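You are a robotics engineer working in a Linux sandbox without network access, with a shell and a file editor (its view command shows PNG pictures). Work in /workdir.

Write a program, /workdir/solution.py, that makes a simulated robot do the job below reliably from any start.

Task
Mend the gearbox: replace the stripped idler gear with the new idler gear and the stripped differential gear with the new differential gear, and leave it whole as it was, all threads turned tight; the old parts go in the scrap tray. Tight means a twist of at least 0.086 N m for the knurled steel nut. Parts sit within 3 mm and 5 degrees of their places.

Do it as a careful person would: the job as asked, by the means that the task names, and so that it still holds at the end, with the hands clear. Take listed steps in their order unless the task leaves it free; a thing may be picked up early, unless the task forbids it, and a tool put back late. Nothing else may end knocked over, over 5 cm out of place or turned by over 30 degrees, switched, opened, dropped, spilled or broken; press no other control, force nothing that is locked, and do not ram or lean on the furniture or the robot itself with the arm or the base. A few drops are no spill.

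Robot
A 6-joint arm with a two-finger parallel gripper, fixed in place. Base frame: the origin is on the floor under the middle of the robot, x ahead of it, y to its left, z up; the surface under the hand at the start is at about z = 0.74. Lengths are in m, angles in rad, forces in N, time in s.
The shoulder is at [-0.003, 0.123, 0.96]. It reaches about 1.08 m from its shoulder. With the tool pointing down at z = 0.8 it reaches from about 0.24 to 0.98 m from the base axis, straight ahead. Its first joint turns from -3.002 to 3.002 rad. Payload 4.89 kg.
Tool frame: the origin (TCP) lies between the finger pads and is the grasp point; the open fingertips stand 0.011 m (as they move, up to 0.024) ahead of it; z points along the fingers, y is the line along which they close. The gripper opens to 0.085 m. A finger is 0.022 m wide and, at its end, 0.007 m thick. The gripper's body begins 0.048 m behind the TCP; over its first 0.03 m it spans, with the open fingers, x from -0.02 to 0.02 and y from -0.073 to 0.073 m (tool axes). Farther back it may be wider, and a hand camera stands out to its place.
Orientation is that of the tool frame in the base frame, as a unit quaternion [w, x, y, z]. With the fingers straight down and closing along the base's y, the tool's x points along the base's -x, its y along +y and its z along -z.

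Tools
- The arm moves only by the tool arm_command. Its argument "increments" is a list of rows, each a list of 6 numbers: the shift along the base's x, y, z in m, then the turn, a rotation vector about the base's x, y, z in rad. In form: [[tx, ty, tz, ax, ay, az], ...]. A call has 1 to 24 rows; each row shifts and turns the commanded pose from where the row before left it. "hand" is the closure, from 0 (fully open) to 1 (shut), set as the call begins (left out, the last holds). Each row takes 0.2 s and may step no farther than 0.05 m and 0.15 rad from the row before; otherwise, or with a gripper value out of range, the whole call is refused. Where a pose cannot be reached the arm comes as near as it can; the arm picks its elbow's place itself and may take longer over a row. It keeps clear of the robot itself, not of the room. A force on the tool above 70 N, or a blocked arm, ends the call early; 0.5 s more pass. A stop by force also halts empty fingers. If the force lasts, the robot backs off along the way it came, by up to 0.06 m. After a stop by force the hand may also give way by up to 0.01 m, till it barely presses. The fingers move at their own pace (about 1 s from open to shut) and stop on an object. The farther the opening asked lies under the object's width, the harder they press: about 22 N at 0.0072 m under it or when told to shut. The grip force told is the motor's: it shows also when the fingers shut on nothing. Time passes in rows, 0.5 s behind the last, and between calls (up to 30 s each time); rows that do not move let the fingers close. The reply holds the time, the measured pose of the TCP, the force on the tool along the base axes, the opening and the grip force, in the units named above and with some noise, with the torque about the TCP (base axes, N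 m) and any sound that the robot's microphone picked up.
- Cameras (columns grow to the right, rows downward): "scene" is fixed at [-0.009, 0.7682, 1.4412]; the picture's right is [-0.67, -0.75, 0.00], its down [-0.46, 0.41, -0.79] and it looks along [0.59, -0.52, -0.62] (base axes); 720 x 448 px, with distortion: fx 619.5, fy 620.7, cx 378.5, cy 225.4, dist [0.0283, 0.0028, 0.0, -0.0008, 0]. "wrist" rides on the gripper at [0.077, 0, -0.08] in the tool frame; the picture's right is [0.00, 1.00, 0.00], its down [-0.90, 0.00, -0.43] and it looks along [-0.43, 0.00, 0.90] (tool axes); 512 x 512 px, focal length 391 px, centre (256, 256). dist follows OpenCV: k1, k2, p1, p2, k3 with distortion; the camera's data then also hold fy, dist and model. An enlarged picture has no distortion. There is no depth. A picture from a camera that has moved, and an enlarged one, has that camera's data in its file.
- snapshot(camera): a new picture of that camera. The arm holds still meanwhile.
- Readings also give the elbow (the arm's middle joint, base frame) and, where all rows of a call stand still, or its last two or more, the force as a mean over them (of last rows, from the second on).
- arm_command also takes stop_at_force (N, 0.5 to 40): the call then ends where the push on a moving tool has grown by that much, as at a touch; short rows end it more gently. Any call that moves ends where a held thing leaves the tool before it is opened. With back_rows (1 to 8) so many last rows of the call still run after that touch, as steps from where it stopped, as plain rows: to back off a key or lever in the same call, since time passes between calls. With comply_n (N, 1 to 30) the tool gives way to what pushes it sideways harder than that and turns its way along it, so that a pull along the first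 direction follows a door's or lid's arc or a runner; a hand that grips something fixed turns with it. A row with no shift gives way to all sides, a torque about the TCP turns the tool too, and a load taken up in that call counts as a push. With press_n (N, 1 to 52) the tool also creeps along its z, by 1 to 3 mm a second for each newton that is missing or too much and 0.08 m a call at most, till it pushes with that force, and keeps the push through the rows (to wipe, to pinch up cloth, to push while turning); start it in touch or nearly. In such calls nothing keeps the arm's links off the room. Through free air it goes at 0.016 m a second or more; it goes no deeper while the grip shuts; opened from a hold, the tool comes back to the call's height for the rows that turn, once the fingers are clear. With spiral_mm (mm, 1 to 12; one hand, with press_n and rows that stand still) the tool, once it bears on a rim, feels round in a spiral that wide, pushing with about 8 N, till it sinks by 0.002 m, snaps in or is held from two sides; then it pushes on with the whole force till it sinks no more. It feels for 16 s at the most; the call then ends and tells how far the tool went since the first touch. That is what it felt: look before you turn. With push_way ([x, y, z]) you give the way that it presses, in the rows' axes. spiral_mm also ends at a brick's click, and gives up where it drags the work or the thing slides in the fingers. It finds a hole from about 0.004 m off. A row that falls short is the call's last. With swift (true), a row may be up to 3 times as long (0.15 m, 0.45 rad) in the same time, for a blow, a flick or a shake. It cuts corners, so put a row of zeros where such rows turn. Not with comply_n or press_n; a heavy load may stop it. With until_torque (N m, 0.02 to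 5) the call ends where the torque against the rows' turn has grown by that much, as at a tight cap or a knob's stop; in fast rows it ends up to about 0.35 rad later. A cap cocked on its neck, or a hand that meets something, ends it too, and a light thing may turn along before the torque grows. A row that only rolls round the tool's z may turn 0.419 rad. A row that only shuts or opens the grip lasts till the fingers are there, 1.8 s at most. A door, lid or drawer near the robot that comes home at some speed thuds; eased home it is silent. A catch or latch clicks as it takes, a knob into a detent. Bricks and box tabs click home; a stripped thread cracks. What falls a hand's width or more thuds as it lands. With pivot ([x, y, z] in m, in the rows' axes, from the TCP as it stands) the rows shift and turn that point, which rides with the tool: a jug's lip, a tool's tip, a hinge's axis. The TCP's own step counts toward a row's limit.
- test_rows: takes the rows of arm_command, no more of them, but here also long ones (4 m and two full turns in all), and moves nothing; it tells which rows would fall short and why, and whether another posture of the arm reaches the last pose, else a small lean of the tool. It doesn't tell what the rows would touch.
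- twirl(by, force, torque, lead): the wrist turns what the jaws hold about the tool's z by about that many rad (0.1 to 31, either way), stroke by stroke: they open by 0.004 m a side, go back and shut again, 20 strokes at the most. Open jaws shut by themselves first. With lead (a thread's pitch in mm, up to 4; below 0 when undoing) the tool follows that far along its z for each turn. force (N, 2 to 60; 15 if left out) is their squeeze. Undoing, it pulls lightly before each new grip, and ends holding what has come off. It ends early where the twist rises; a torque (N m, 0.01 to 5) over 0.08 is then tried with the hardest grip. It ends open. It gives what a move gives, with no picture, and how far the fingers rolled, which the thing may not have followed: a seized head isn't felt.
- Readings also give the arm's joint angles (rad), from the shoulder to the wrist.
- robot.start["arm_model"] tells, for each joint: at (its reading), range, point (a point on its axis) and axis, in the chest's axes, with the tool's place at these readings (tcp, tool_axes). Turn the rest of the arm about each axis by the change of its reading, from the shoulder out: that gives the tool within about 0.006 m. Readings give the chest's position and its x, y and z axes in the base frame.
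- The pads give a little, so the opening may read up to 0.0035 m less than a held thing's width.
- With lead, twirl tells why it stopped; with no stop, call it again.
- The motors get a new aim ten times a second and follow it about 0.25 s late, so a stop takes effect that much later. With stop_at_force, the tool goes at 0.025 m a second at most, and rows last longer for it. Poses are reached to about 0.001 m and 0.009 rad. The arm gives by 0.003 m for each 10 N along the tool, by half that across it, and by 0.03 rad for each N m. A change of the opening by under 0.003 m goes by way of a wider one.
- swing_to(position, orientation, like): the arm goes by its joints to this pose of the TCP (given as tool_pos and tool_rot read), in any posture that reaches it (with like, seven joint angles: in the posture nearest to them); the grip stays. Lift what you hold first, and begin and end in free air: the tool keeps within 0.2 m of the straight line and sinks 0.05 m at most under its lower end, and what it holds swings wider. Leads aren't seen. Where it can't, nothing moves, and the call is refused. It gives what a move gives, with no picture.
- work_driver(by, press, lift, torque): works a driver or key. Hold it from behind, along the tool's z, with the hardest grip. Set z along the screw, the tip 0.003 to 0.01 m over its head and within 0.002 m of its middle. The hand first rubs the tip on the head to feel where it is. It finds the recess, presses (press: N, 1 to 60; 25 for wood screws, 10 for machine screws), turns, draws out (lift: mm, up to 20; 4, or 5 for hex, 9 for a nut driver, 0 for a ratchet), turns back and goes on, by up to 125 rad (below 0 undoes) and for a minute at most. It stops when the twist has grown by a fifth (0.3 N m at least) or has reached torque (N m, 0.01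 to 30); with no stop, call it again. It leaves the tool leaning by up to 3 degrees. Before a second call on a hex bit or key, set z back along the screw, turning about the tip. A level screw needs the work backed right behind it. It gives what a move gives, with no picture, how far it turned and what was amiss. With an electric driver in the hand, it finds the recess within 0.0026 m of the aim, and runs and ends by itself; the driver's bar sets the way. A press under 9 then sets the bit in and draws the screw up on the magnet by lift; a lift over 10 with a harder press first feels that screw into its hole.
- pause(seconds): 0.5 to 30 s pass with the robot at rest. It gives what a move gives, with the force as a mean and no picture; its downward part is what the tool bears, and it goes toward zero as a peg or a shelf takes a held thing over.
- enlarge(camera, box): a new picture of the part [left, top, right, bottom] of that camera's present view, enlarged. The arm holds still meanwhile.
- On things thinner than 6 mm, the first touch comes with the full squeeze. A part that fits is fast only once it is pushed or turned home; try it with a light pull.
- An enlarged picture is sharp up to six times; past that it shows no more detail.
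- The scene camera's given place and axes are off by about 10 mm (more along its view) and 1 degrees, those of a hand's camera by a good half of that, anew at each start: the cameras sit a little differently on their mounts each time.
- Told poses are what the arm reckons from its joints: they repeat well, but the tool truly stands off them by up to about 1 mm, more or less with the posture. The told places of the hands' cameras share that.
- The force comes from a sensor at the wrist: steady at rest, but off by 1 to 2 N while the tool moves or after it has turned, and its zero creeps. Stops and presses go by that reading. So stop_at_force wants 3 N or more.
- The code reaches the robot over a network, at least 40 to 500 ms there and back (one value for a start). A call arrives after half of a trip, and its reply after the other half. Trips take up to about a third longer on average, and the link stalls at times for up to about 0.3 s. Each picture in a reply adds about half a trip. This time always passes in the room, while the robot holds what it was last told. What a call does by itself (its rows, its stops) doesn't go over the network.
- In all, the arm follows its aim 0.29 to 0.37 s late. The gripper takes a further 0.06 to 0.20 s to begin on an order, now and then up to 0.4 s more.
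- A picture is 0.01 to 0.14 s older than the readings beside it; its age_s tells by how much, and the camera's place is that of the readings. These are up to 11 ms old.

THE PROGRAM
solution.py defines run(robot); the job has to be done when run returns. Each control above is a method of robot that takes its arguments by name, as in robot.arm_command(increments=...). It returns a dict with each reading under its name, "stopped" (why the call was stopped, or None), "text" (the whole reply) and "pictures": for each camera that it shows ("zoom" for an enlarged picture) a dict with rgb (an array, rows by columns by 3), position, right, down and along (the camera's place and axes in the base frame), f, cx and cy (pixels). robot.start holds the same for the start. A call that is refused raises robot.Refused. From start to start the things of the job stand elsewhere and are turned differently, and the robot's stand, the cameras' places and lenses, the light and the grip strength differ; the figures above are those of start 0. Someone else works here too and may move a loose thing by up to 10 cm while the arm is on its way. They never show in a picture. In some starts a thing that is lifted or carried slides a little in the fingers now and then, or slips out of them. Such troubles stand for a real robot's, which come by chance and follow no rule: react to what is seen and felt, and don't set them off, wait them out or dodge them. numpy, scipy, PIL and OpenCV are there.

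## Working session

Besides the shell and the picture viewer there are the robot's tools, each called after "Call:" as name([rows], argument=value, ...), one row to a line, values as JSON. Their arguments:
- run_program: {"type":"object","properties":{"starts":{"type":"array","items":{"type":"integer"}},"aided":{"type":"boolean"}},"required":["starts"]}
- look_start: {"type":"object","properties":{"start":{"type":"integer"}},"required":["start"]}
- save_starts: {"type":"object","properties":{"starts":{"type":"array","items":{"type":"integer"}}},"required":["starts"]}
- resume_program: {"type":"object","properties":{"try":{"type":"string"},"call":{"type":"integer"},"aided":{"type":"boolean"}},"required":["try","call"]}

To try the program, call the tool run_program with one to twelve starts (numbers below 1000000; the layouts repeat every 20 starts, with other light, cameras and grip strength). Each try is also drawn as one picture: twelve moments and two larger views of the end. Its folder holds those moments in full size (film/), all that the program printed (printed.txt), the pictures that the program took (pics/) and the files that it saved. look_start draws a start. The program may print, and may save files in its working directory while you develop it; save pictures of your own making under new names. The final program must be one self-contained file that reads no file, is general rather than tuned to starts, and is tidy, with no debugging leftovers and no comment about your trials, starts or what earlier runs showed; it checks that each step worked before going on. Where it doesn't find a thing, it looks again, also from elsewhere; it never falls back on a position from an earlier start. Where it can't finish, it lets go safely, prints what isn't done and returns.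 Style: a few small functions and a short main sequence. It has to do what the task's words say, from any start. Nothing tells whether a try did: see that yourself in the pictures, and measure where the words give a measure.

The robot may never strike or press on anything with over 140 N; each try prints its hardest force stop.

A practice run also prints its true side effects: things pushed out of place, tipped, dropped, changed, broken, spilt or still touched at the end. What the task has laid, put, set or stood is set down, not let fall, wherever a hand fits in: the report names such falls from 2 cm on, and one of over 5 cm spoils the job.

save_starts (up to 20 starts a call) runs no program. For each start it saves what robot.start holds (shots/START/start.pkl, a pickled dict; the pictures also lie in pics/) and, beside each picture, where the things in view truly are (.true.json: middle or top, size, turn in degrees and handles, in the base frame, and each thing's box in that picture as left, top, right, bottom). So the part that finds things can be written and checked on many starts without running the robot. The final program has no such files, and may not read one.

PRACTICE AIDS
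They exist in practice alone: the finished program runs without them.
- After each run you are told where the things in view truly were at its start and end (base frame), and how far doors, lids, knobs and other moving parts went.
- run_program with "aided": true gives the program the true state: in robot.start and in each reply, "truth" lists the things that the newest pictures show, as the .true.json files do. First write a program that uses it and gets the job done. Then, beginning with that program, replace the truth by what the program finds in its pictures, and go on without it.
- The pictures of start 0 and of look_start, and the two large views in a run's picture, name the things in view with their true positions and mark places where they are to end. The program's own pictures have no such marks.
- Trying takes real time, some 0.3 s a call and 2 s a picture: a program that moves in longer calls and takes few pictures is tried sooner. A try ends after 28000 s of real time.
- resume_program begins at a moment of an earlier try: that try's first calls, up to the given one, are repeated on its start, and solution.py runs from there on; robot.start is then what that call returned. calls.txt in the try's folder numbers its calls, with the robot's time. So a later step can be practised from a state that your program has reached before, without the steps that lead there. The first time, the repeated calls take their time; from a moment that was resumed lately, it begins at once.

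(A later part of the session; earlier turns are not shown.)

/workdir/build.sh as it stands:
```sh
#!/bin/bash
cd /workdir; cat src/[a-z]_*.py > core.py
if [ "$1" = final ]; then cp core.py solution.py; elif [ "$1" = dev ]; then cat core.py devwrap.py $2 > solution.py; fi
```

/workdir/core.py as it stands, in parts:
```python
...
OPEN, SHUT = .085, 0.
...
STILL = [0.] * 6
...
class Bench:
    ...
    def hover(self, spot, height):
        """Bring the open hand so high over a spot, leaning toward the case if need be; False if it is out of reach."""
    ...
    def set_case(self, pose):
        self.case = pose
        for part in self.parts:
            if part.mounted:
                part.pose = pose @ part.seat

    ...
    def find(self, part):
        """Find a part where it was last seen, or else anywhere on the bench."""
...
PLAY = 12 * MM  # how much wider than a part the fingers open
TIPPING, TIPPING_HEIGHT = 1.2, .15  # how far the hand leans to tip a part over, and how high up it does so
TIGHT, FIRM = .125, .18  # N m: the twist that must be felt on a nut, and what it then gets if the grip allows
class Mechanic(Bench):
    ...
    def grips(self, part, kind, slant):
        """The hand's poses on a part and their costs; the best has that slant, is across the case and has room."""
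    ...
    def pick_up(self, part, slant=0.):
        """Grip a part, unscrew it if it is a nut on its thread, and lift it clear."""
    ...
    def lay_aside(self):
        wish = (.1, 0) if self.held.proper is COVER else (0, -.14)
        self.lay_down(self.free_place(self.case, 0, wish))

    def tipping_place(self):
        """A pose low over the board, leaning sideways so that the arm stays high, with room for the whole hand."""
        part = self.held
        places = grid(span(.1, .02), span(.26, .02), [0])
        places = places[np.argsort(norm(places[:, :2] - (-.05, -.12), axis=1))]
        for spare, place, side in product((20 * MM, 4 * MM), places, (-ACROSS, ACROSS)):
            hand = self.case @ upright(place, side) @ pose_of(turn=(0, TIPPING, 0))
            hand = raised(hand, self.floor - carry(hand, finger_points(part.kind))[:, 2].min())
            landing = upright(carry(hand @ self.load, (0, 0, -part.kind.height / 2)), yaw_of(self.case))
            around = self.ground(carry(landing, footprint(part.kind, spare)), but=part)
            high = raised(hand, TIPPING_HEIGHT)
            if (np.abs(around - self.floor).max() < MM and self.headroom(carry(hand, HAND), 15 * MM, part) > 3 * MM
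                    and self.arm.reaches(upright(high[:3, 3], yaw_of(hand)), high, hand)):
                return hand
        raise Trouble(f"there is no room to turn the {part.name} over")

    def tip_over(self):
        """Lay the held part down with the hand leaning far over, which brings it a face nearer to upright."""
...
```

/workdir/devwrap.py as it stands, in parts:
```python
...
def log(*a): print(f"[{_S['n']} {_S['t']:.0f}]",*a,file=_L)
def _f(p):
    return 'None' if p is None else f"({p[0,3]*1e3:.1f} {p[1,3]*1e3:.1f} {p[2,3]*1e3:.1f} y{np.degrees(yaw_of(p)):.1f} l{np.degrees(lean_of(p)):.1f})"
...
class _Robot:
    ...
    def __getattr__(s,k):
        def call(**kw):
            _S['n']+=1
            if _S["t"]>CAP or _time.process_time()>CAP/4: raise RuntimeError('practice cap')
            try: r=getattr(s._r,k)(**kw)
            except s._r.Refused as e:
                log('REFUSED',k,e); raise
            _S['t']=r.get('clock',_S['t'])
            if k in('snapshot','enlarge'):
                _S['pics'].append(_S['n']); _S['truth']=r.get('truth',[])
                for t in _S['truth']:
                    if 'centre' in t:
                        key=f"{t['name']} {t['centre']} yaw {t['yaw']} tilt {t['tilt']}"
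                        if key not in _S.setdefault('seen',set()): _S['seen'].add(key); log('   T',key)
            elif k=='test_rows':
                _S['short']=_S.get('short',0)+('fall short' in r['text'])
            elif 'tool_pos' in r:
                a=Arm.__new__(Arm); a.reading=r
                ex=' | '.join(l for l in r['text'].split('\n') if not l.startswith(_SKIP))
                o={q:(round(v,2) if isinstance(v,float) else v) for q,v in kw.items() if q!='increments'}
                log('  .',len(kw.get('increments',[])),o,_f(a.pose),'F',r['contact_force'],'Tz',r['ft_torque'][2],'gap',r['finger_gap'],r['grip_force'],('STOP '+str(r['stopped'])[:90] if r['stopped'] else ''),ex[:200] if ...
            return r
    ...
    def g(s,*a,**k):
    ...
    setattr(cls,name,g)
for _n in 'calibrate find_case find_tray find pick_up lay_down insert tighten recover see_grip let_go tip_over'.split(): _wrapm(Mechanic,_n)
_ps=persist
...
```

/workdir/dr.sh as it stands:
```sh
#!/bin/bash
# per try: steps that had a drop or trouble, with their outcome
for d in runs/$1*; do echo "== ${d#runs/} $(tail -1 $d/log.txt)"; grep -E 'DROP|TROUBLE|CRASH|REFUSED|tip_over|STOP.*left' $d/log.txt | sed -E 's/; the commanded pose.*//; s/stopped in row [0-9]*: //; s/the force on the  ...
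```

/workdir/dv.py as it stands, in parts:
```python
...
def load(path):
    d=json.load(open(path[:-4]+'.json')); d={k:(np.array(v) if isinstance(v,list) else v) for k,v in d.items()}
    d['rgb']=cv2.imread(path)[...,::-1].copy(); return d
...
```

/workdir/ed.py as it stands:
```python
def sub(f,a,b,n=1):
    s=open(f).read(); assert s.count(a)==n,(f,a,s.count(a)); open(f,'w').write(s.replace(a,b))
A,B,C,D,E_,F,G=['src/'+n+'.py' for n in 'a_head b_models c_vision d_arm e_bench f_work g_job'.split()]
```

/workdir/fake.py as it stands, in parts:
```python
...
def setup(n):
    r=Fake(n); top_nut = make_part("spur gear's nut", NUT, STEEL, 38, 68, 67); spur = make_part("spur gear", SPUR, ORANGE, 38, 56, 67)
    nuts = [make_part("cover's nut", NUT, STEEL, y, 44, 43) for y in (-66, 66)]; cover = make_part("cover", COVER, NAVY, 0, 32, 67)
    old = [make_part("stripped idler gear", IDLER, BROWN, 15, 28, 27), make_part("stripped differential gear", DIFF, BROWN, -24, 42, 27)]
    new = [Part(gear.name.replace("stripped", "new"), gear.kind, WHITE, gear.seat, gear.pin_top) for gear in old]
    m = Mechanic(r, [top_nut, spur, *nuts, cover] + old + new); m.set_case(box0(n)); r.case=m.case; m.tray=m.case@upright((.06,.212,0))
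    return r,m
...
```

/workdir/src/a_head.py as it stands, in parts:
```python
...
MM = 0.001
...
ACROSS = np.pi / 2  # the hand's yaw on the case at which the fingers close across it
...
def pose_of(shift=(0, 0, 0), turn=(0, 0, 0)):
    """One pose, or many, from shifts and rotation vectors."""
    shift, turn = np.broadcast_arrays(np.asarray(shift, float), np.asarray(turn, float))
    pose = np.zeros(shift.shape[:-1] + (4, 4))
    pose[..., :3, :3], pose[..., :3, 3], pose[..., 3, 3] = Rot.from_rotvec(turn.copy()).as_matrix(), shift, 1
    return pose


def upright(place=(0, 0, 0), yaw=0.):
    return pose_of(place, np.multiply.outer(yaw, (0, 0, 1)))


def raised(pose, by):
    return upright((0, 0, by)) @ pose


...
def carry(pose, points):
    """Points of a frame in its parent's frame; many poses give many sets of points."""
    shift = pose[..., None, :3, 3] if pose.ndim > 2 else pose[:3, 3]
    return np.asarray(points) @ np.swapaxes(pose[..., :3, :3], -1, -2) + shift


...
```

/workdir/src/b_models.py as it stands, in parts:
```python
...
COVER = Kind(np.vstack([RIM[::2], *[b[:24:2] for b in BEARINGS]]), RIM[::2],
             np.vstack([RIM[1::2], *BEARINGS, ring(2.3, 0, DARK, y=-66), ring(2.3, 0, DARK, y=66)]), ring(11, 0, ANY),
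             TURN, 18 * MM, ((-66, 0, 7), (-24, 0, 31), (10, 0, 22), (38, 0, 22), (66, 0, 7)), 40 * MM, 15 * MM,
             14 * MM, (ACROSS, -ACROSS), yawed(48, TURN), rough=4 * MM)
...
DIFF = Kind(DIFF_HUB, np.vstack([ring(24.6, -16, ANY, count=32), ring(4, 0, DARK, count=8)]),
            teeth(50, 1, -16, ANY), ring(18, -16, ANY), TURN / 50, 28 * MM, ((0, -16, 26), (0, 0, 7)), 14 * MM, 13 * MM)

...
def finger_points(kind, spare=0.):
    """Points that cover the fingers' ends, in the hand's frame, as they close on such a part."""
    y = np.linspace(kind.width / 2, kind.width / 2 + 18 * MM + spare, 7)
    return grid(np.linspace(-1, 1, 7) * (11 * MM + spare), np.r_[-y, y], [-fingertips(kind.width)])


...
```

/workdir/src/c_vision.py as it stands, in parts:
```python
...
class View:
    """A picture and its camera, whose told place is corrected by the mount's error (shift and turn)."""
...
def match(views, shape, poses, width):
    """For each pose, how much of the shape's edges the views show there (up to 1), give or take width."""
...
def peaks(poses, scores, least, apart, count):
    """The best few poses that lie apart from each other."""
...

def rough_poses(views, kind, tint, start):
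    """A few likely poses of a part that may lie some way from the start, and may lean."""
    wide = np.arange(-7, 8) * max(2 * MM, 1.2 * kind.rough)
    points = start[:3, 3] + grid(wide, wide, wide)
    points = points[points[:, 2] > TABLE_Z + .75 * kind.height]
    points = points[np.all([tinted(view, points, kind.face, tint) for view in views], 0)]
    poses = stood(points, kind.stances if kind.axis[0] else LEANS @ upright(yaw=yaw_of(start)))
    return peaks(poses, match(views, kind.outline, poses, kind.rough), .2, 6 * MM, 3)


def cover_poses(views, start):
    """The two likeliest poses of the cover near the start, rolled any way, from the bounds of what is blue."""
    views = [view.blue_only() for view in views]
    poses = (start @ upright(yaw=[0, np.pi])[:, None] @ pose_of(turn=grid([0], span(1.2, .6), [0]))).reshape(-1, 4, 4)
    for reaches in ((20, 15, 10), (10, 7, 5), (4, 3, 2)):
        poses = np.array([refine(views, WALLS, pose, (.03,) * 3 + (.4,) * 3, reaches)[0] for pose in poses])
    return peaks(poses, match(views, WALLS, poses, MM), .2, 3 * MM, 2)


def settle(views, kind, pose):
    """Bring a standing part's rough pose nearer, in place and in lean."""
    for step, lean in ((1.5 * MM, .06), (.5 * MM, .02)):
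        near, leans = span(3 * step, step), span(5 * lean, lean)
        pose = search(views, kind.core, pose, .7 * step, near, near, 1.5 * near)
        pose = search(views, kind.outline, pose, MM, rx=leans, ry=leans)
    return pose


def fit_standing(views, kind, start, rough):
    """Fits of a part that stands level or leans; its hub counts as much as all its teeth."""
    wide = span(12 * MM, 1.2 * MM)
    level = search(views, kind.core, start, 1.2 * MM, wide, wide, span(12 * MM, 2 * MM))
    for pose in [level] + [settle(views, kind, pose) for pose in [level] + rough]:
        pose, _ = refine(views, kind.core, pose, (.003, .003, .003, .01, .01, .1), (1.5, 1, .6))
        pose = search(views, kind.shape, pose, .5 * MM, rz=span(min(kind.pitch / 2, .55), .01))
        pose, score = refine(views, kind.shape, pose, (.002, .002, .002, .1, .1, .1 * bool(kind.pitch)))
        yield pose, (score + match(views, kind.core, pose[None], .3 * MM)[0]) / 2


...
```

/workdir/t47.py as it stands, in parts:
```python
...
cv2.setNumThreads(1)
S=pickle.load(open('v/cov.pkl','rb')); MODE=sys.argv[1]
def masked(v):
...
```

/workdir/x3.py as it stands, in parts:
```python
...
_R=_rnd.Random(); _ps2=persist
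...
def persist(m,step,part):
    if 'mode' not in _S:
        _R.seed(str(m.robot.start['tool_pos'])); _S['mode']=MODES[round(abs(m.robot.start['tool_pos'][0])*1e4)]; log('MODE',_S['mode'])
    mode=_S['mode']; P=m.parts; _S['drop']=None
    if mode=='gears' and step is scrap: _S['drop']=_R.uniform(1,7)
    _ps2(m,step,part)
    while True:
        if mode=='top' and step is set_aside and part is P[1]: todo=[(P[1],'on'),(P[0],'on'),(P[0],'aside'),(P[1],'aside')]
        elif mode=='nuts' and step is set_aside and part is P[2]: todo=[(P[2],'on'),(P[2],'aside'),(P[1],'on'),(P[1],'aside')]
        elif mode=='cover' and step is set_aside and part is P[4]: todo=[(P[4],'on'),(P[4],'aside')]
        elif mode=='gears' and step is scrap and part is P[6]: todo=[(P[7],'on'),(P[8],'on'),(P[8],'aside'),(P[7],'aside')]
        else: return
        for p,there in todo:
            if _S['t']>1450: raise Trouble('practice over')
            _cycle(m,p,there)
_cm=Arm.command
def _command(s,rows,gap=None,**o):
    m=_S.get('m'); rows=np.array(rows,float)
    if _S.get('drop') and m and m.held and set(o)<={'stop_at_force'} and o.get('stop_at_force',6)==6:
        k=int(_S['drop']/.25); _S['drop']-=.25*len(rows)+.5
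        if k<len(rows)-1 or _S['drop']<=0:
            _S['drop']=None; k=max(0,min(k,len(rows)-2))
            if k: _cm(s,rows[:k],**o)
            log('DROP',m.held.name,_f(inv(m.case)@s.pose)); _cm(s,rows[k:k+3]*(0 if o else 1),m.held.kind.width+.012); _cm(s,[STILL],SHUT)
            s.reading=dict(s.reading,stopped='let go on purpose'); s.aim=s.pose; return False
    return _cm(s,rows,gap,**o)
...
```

```bash
cd /workdir && python - <<'E'
from ed import *
sub(C,'''    return peaks(poses, match(views, kind.outline, poses, kind.rough), .2, 6 * MM, 3)
''','''    poses = peaks(poses, match(views, kind.outline, poses, kind.rough), .2, 6 * MM, 3)
    return poses if kind.axis[0] else [settle(views, kind, pose) for pose in poses]
''')
sub(C,'''[level] + [settle(views, kind, pose) for pose in [level] + rough]:''','''[level, settle(views, kind, level), *rough]:''')
sub(C,'''((20, 15, 10), (10, 7, 5), (4, 3, 2))''','''((20, 15, 10), (10, 7, 5), (5, 4, 3), (3, 2, 1))''')
s=open(C).read(); a=s.index('def settle('); b=s.index('def fit_standing'); blk=s[a:b]; s=s[:a]+s[b:]; a=s.index('def rough_poses'); s=s[:a]+blk+s[a:]; open(C,'w').write(s)
E
./build.sh; export OMP_NUM_THREADS=1 OPENBLAS_NUM_THREADS=1; time python t45.py | cut -c1-120 | grep 'MISS\|LOW\|WRONG\| of \|120'
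```

```text
 3 9_start11     9 guess [ 74  16 -16]    4 | 0.00 0.00  4.8s err [ 74  16 -25] tilt 0 MISS
 8 9_start14    52 guess [-29  61 -17]    7 | 0.00 0.00  4.0s err [-29  61 -26] tilt 0 MISS
13 9_start14    52 guess [  2 -39  23] -143 | 0.00 0.00  3.1s err [ 13 -46   9] tilt 27 MISS
14 9_start14    52 guess [-12 -51   3]  157 | 0.03 0.00  2.7s err [-22 -39   7] tilt 10 MISS
18 9_start14    52 guess [  8 -45   3] -166 | 0.00 0.00  3.0s err [  3 -47   1] tilt 2 MISS
20 9_start17   170 guess [31 50  4]   27 | 0.00 0.00  3.7s err [ 24  52 -14] tilt 180 MISS
23 9_start2     17 guess [-18  82 -25]    2 | 0.00 0.00  4.3s err [-18  82 -34] tilt 0 MISS
36 3_start10   120 guess [ 64  -5 -19]   10 | 0.00 0.00  3.7s err [ 64  -5 -28] tilt 0 MISS
37 3_start10   120 guess [-18  10   1] -163 | 0.02 0.72  4.2s err [ 0 -1 -2] tilt 120 
38 3_start10   120 guess [-12  16 -19] -163 | 0.00 0.73  5.5s err [ 0 -1  0] tilt 120 
39 3_start10   120 guess [ 28 -12 -19]   18 | 0.00 0.67  3.7s err [ 0 -1 -1] tilt 120 
40 3_start10   120 guess [-18  10   1] -163 | 0.00 0.78  5.3s err [-1 -1  0] tilt 119 
41 3_start10   120 guess [-18  10   1] -163 | 0.00 0.72  4.3s err [ 0 -1  0] tilt 119 
42 3_start10   120 guess [  2   6 -19] -170 | 0.00 0.74  6.1s err [ 0 -1 -1] tilt 119 
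43 3_start10   120 guess [  2   6 -19] -170 | 0.00 0.77  4.9s err [ 0 -1  0] tilt 120 
44 3_start10   120 guess [  2   6 -19] -170 | 0.01 0.69  5.4s err [ 0 -1 -1] tilt 119 
45 3_start10   120 guess [ 17  -9 -19]   -5 | 0.00 0.71  5.1s err [ 0 -1 -1] tilt 119 
46 3_start10   120 guess [  2 -12   1]   -5 | 0.00 0.66  5.0s err [ 0 -1 -2] tilt 120 
47 3_start10   120 guess [ 17  -9 -19]   -5 | 0.00 0.76  6.2s err [ 0 -1  0] tilt 120 
50 3_start3    180 guess [ -8 102  37]  -11 | 0.00 0.00  4.5s err [ -8 102  28] tilt 0 MISS
52 3_start3    180 guess [-53   0   9]  161 | 0.07 0.16  4.4s err [-47  -1   0] tilt 180 MISS
57 3_start4     39 guess [-22 -24  15]   -1 | 0.06 0.07  4.4s err [  2   3 -15] tilt 101 MISS
70 3_start5    180 guess [-70  58  35]  -18 | 0.00 0.00  4.2s err [-70  58  26] tilt 0 MISS
76 3_start5    180 guess [36 53  9]  -11 | 0.00 0.00  5.3s err [36 53  0] tilt 0 MISS
78 3_start5    180 guess [-35 -35   9]  162 | 0.13 0.19  4.8s err [-33 -34   1] tilt 179 MISS
67 of 81
real	2m51.894s
user	5m23.260s
sys	0m14.971s
```

```bash
cd /workdir && python - <<'E'
from ed import *
sub(B,'''((0, -16, 26), (0, 0, 7)), 14 * MM, 13 * MM)''','''((0, -16, 26), (0, 0, 7)), 14 * MM, 13 * MM,
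            gain=1.15)''')
E
./build.sh; export OMP_NUM_THREADS=1 OPENBLAS_NUM_THREADS=1; cat > t48.py <<'E'
import fake,time
from dv import *
S=pickle.load(open('v/cov.pkl','rb'))
for n,i in ((10,45),(4,58),(3,51),(14,9)):
    r,m=fake.setup(n); r.verbose=False; m.hover(m.case,.2); s=S[i]; m.mount,m.grey=s['mount'],s['grey']
    m.set_case(m.case)
    for p,(x,y) in zip(m.parts[:4],((0,-.14),(.03,-.18),(-.05,-.14),(0,-.11))): p.mounted=False; p.pose=m.case@upright((x,y,p.kind.height))
    c=m.parts[4]; c.mounted=False; c.fallen=True; c.pose=s['guess']; q=list(s['files'])
    m.look=lambda pts=None: View(load(q.pop(0)),m.mount,m.grey)
    m.find(c); print('==',n,c.kind.axis,(inv(m.case)@c.pose)[:3].round(3).tolist()); r.width=.04; r.verbose=True
    print('costs',sorted(round(g[0],1) for g in m.grips(c,c.kind,c.kind.slant))[:4],sorted(round(g[0],1) for g in m.grips(c,c.kind,0))[:4])
    try:
        m.pick_up(c,c.kind.slant)
        if c.kind is not c.proper: print('axis',m.load[0,:3]@c.kind.axis); t=time.time(); m.tip_over(); print(time.time()-t,(inv(m.case)@c.pose)[:3].round(3).tolist())
        else: m.lay_aside()
    except Trouble as e: print(e)
E
python t48.py; (python t25.py > v/t25.txt 2>&1 &)
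```

```text
== 10 (0, 0, -1) [[0.467, 0.166, 0.868, 0.035], [-0.214, 0.974, -0.071, 0.046], [-0.858, -0.152, 0.491, 0.04]]
costs [np.float64(154.2), np.float64(171.2), np.float64(176.9), np.float64(193.2)] [np.float64(145.8), np.float64(162.8), np.float64(168.5), np.float64(190.8)]
7 [-26.3  13.9 119.6] yaw -5 lean 0 1.0 None
10 [-26.3  13.9  79.6] yaw -5 lean 0 None 5
18 [53.4  7.4 79.6] yaw -5 lean 0 None 5
the cover stands on its edge
== 4 (0, 0, 1) [[0.774, -0.016, 0.633, 0.037], [-0.025, 0.998, 0.056, 0.003], [-0.633, -0.059, 0.772, 0.037]]
costs [np.float64(28.6), np.float64(30.4), np.float64(31.1), np.float64(31.6)] [np.float64(28.6), np.float64(30.4), np.float64(31.1), np.float64(31.6)]
6 [-17.5   3.4 101.4] yaw 5 lean 0 1.0 None
10 [-17.5   3.4  61.4] yaw 5 lean 0 None 5
18 [62.1 10.4 61.4] yaw 5 lean 0 None 5
the cover stands on its edge
== 3 (0, 0, -1) [[0.982, -0.19, 0.0, 0.102], [0.19, 0.982, 0.0, 0.009], [0.0, 0.0, 1.0, 0.018]]
costs [np.float64(4.0), np.float64(6.3), np.float64(7.0), np.float64(10.0)] [np.float64(1.6), np.float64(4.6), np.float64(4.6), np.float64(7.6)]
15 [ 96.2  35.3 107.3] yaw -67 lean 26 0.39075144508670523 None
3 [ 96.   37.9 102.9] yaw -79 lean 29 0.39075144508670523 None
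12 [96.  37.9 48.8] yaw -79 lean 29 None 6
3 [96.  37.9 43.8] yaw -79 lean 29 None 6
9 [97.7 29.5 28. ] yaw -79 lean 29 None 4
1 [97.7 29.5 28. ] yaw -79 lean 29 1.0 None
5 [97.7 29.5 34.4] yaw -79 lean 29 None 6
axis -0.47942553860420295
3 [97.7 29.5 64.4] yaw -79 lean 29 None None
3 [ 94.1  -4.4 103.7] yaw -81 lean 23 None None
7 [  80.  -140.   168.6] yaw -90 lean 0 None None
10 [  80.  -140.   168.6] yaw -90 lean 69 None None
3 [  80.  -140.   124.4] yaw -90 lean 69 None None
21 [  80.  -140.    28.6] yaw -90 lean 69 None 6
13 [  80.  -140.     6.6] yaw -90 lean 69 None 3.5
1 [  80.  -140.     6.6] yaw -90 lean 69 0.39075144508670523 None
18 [  80.  -140.   168.6] yaw -90 lean 69 None None
10 [  80.  -140.   168.6] yaw -90 lean 0 None None
1.5158929824829102 [[1.0, -0.0, 0.0, 0.08], [0.0, 1.0, 0.0, -0.118], [0.0, 0.0, 1.0, 0.018]]
== 14 (0, 0, 1) [[0.68, 0.114, -0.724, -0.01], [0.169, 0.937, 0.306, 0.076], [0.713, -0.33, 0.618, 0.04]]
costs [np.float64(22.6), np.float64(23.6), np.float64(25.2), np.float64(25.7)] [np.float64(22.6), np.float64(23.6), np.float64(25.2), np.float64(25.7)]
9 [ 43.   52.8 113.1] yaw -23 lean 0 1.0 None
10 [43.  52.8 73.1] yaw -23 lean 0 None 5
18 [-30.7  83.9  73.1] yaw -23 lean 0 None 5
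the cover stands on its edge
```

```bash
cd /workdir && python - <<'E'
from ed import *
sub(F,'''        for spare, place, side in product((20 * MM, 4 * MM), places, (-ACROSS, ACROSS)):
            hand = self.case @ upright(place, side) @ pose_of(turn=(0, TIPPING, 0))
            hand = raised(hand, self.floor - carry(hand, finger_points(part.kind))[:, 2].min())
''','''        spine = carry(self.load, [(0, y * MM, -part.kind.height / 2) for y, _, _ in part.kind.discs])
        for lean, spare, place, side in product((1.45, 1.2), (20 * MM, 4 * MM), places, (-ACROSS, ACROSS)):
            hand = self.case @ upright(place, side) @ pose_of(turn=(0, lean, 0))
            hand = raised(hand, self.floor - carry(hand, np.vstack([finger_points(part.kind), spine]))[:, 2].min())
''')
sub(F,'''TIPPING, TIPPING_HEIGHT = 1.2, .15  # how far the hand leans to tip a part over, and how high up it does so''','''TIPPING_HEIGHT = .1  # how high above its place a part is turned over''')
E
./build.sh; export OMP_NUM_THREADS=1 OPENBLAS_NUM_THREADS=1; python t48.py | sed -n '/== 3/,/== 14/p' | tail -13; python fake.py | head -32; cat v/t25.txt
```

```text
axis -0.47942553860420295
3 [97.7 29.5 64.4] yaw -79 lean 29 None None
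3 [ 94.1  -0.4 103.7] yaw -81 lean 23 None None
6 [  80.  -120.   173.5] yaw -90 lean 0 None None
12 [  80.  -120.   173.5] yaw -90 lean 83 None None
4 [  80.  -120.   111.7] yaw -90 lean 83 None None
7 [  80.  -120.    83.5] yaw -90 lean 83 None 6
13 [  80.  -120.    61.5] yaw -90 lean 83 None 3.5
1 [  80.  -120.    61.5] yaw -90 lean 83 0.39075144508670523 None
13 [  80.  -120.   173.5] yaw -90 lean 83 None None
12 [  80.  -120.   173.5] yaw -90 lean 0 None None
1.145369529724121 [[1.0, 0.0, 0.0, 0.08], [-0.0, 1.0, 0.0, -0.094], [0.0, 0.0, 1.0, 0.018]]
== 14 (0, 0, 1) [[0.68, 0.114, -0.724, -0.01], [0.169, 0.937, 0.306, 0.076], [0.713, -0.33, 0.618, 0.04]]
13 [  19.5 -150.3  102.8] yaw 87 lean 17 0.6478260869565217 None
13 [  19.5 -150.3   46.1] yaw 87 lean 17 None 6
3 [  19.5 -150.3   41.1] yaw 87 lean 17 None 6
7 [  19.7 -146.4   28.7] yaw 87 lean 17 None 4
1 [  19.7 -146.4   28.7] yaw 87 lean 17 1.0 None
5 [  19.7 -146.4   34.7] yaw 87 lean 17 None 6
axis -0.29552020666133955
3 [  19.7 -146.4   64.7] yaw 87 lean 17 None None
10 [ -12.2 -143.9   91.1] yaw 16 lean 10 None None
15 [ -60.  -140.   119.2] yaw -90 lean 0 None None
10 [ -60.  -140.   119.2] yaw -90 lean 69 None None
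4 [ -60.  -140.    55.2] yaw -90 lean 69 None None
7 [ -60.  -140.    29.2] yaw -90 lean 69 None 6
13 [ -60.  -140.     7.2] yaw -90 lean 69 None 3.5
1 [ -60.  -140.     7.2] yaw -90 lean 69 0.6478260869565217 None
13 [ -60.  -140.   119.2] yaw -90 lean 69 None None
10 [ -60.  -140.   119.2] yaw -90 lean 0 None None
[[-0.5     0.866   0.     -0.06  ]
 [-0.866  -0.5     0.     -0.1178]
 [ 0.      0.      1.      0.012 ]
 [ 0.      0.      0.      1.    ]]
spur gear [   0. -140.   -2.] 0.0
cover's nut [   0. -140.    0.] -74.0
cover's nut [   0. -140.    0.] -45.0
2 [  0.  14. 102.] yaw 90 lean 0 None None
5 [100.  14. 102.] yaw 90 lean 0 None None
15 [100.  14.  36.] yaw 90 lean 0 None 6
13 [100.  14.  14.] yaw 90 lean 0 None 3.5
1 [100.  14.  14.] yaw 90 lean 0 0.39075144508670523 None
cover [100.  -0.   6.] 0.0
stripped idler gear [ 60. 242.   6.] 0.0
stripped differential gear [ 60. 192.  20.] 0.0
```

```bash
cd /workdir && python - <<'E'
s=open('x3.py').read()
s=s.replace('''    if _S.get('drop') and m and m.held and set(o)''','''    if _S.get('drop') and m and m.held and m.held.proper is COVER:
        if o or m.held.kind is not COVER: return _cm(s,rows,gap,**o)
        p=inv(m.case)@s.pose; path=p[:3,3]+np.cumsum(np.r_[[[0,0,0]],rows[:,:3]@m.case[:3,:3]],0); want=.003+.006*(_S['drop']-1)
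        d=np.hypot(path[:,0],path[:,1]-.014)-want; ks=np.flatnonzero(d[:-1]*d[1:]<0)
        if not len(ks) or p[2,3]<.09: return _cm(s,rows,gap,**o)
        k=ks[0]; f=d[k]/(d[k]-d[k+1]); _S['drop']=None; _cm(s,np.r_[rows[:k],[rows[k]*f]])
        log('DROP',m.held.name,_f(inv(m.case)@s.pose)); _cm(s,[rows[k]*_R.choice((0,.2))]*3,m.held.kind.width+.012); _cm(s,[STILL],SHUT)
        s.reading=dict(s.reading,stopped='let go on purpose'); s.aim=s.pose; return False
    if _S.get('drop') and m and m.held and set(o)''')
s=s.replace('''_S['t']>1450''','''_S['t']>1600''')
a=s.index('MODES={')
s=s[:a]+"MODES={3553: 'cover', 5118: 'cover', 206: 'cover', 3236: 'cover', 2766: 'cover', 5784: 'gears', 403: 'cover', 5586: 'gears', 6491: 'top', 3248: 'top', 2302: 'cover', 2760: 'cover'}\nCAP=2100\n"
s=s.replace("_R.seed(str(m.robot.start['tool_pos']))","_R.seed('b'+str(m.robot.start['tool_pos']))")
open('x4.py','w').write(s)
E
sed -i 's/_time.process_time()>CAP\/4/_time.process_time()>750/; s/see_grip let_go tip_over/see_grip let_go tip_over topple/' devwrap.py; sed -i 's/tip_over|/tip_over|topple|/' dr.sh; sleep 200; cat v/t25.txt
```

```text
 0 8_start10  new differen   90 0.06 0.08 0.53 16.6s err [-7  3  0] tilt 90 WRONG <<<<
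33 9_start19  spur gear's   125 0.09 0.11 0.21  8.3s err [ -7  -7 -28] tilt 89 MISS
44 of 46
```

```bash
cd /workdir && ./build.sh dev x4.py && python -c "import ast;ast.parse(open('solution.py').read())"
```

```text
(no output)
```

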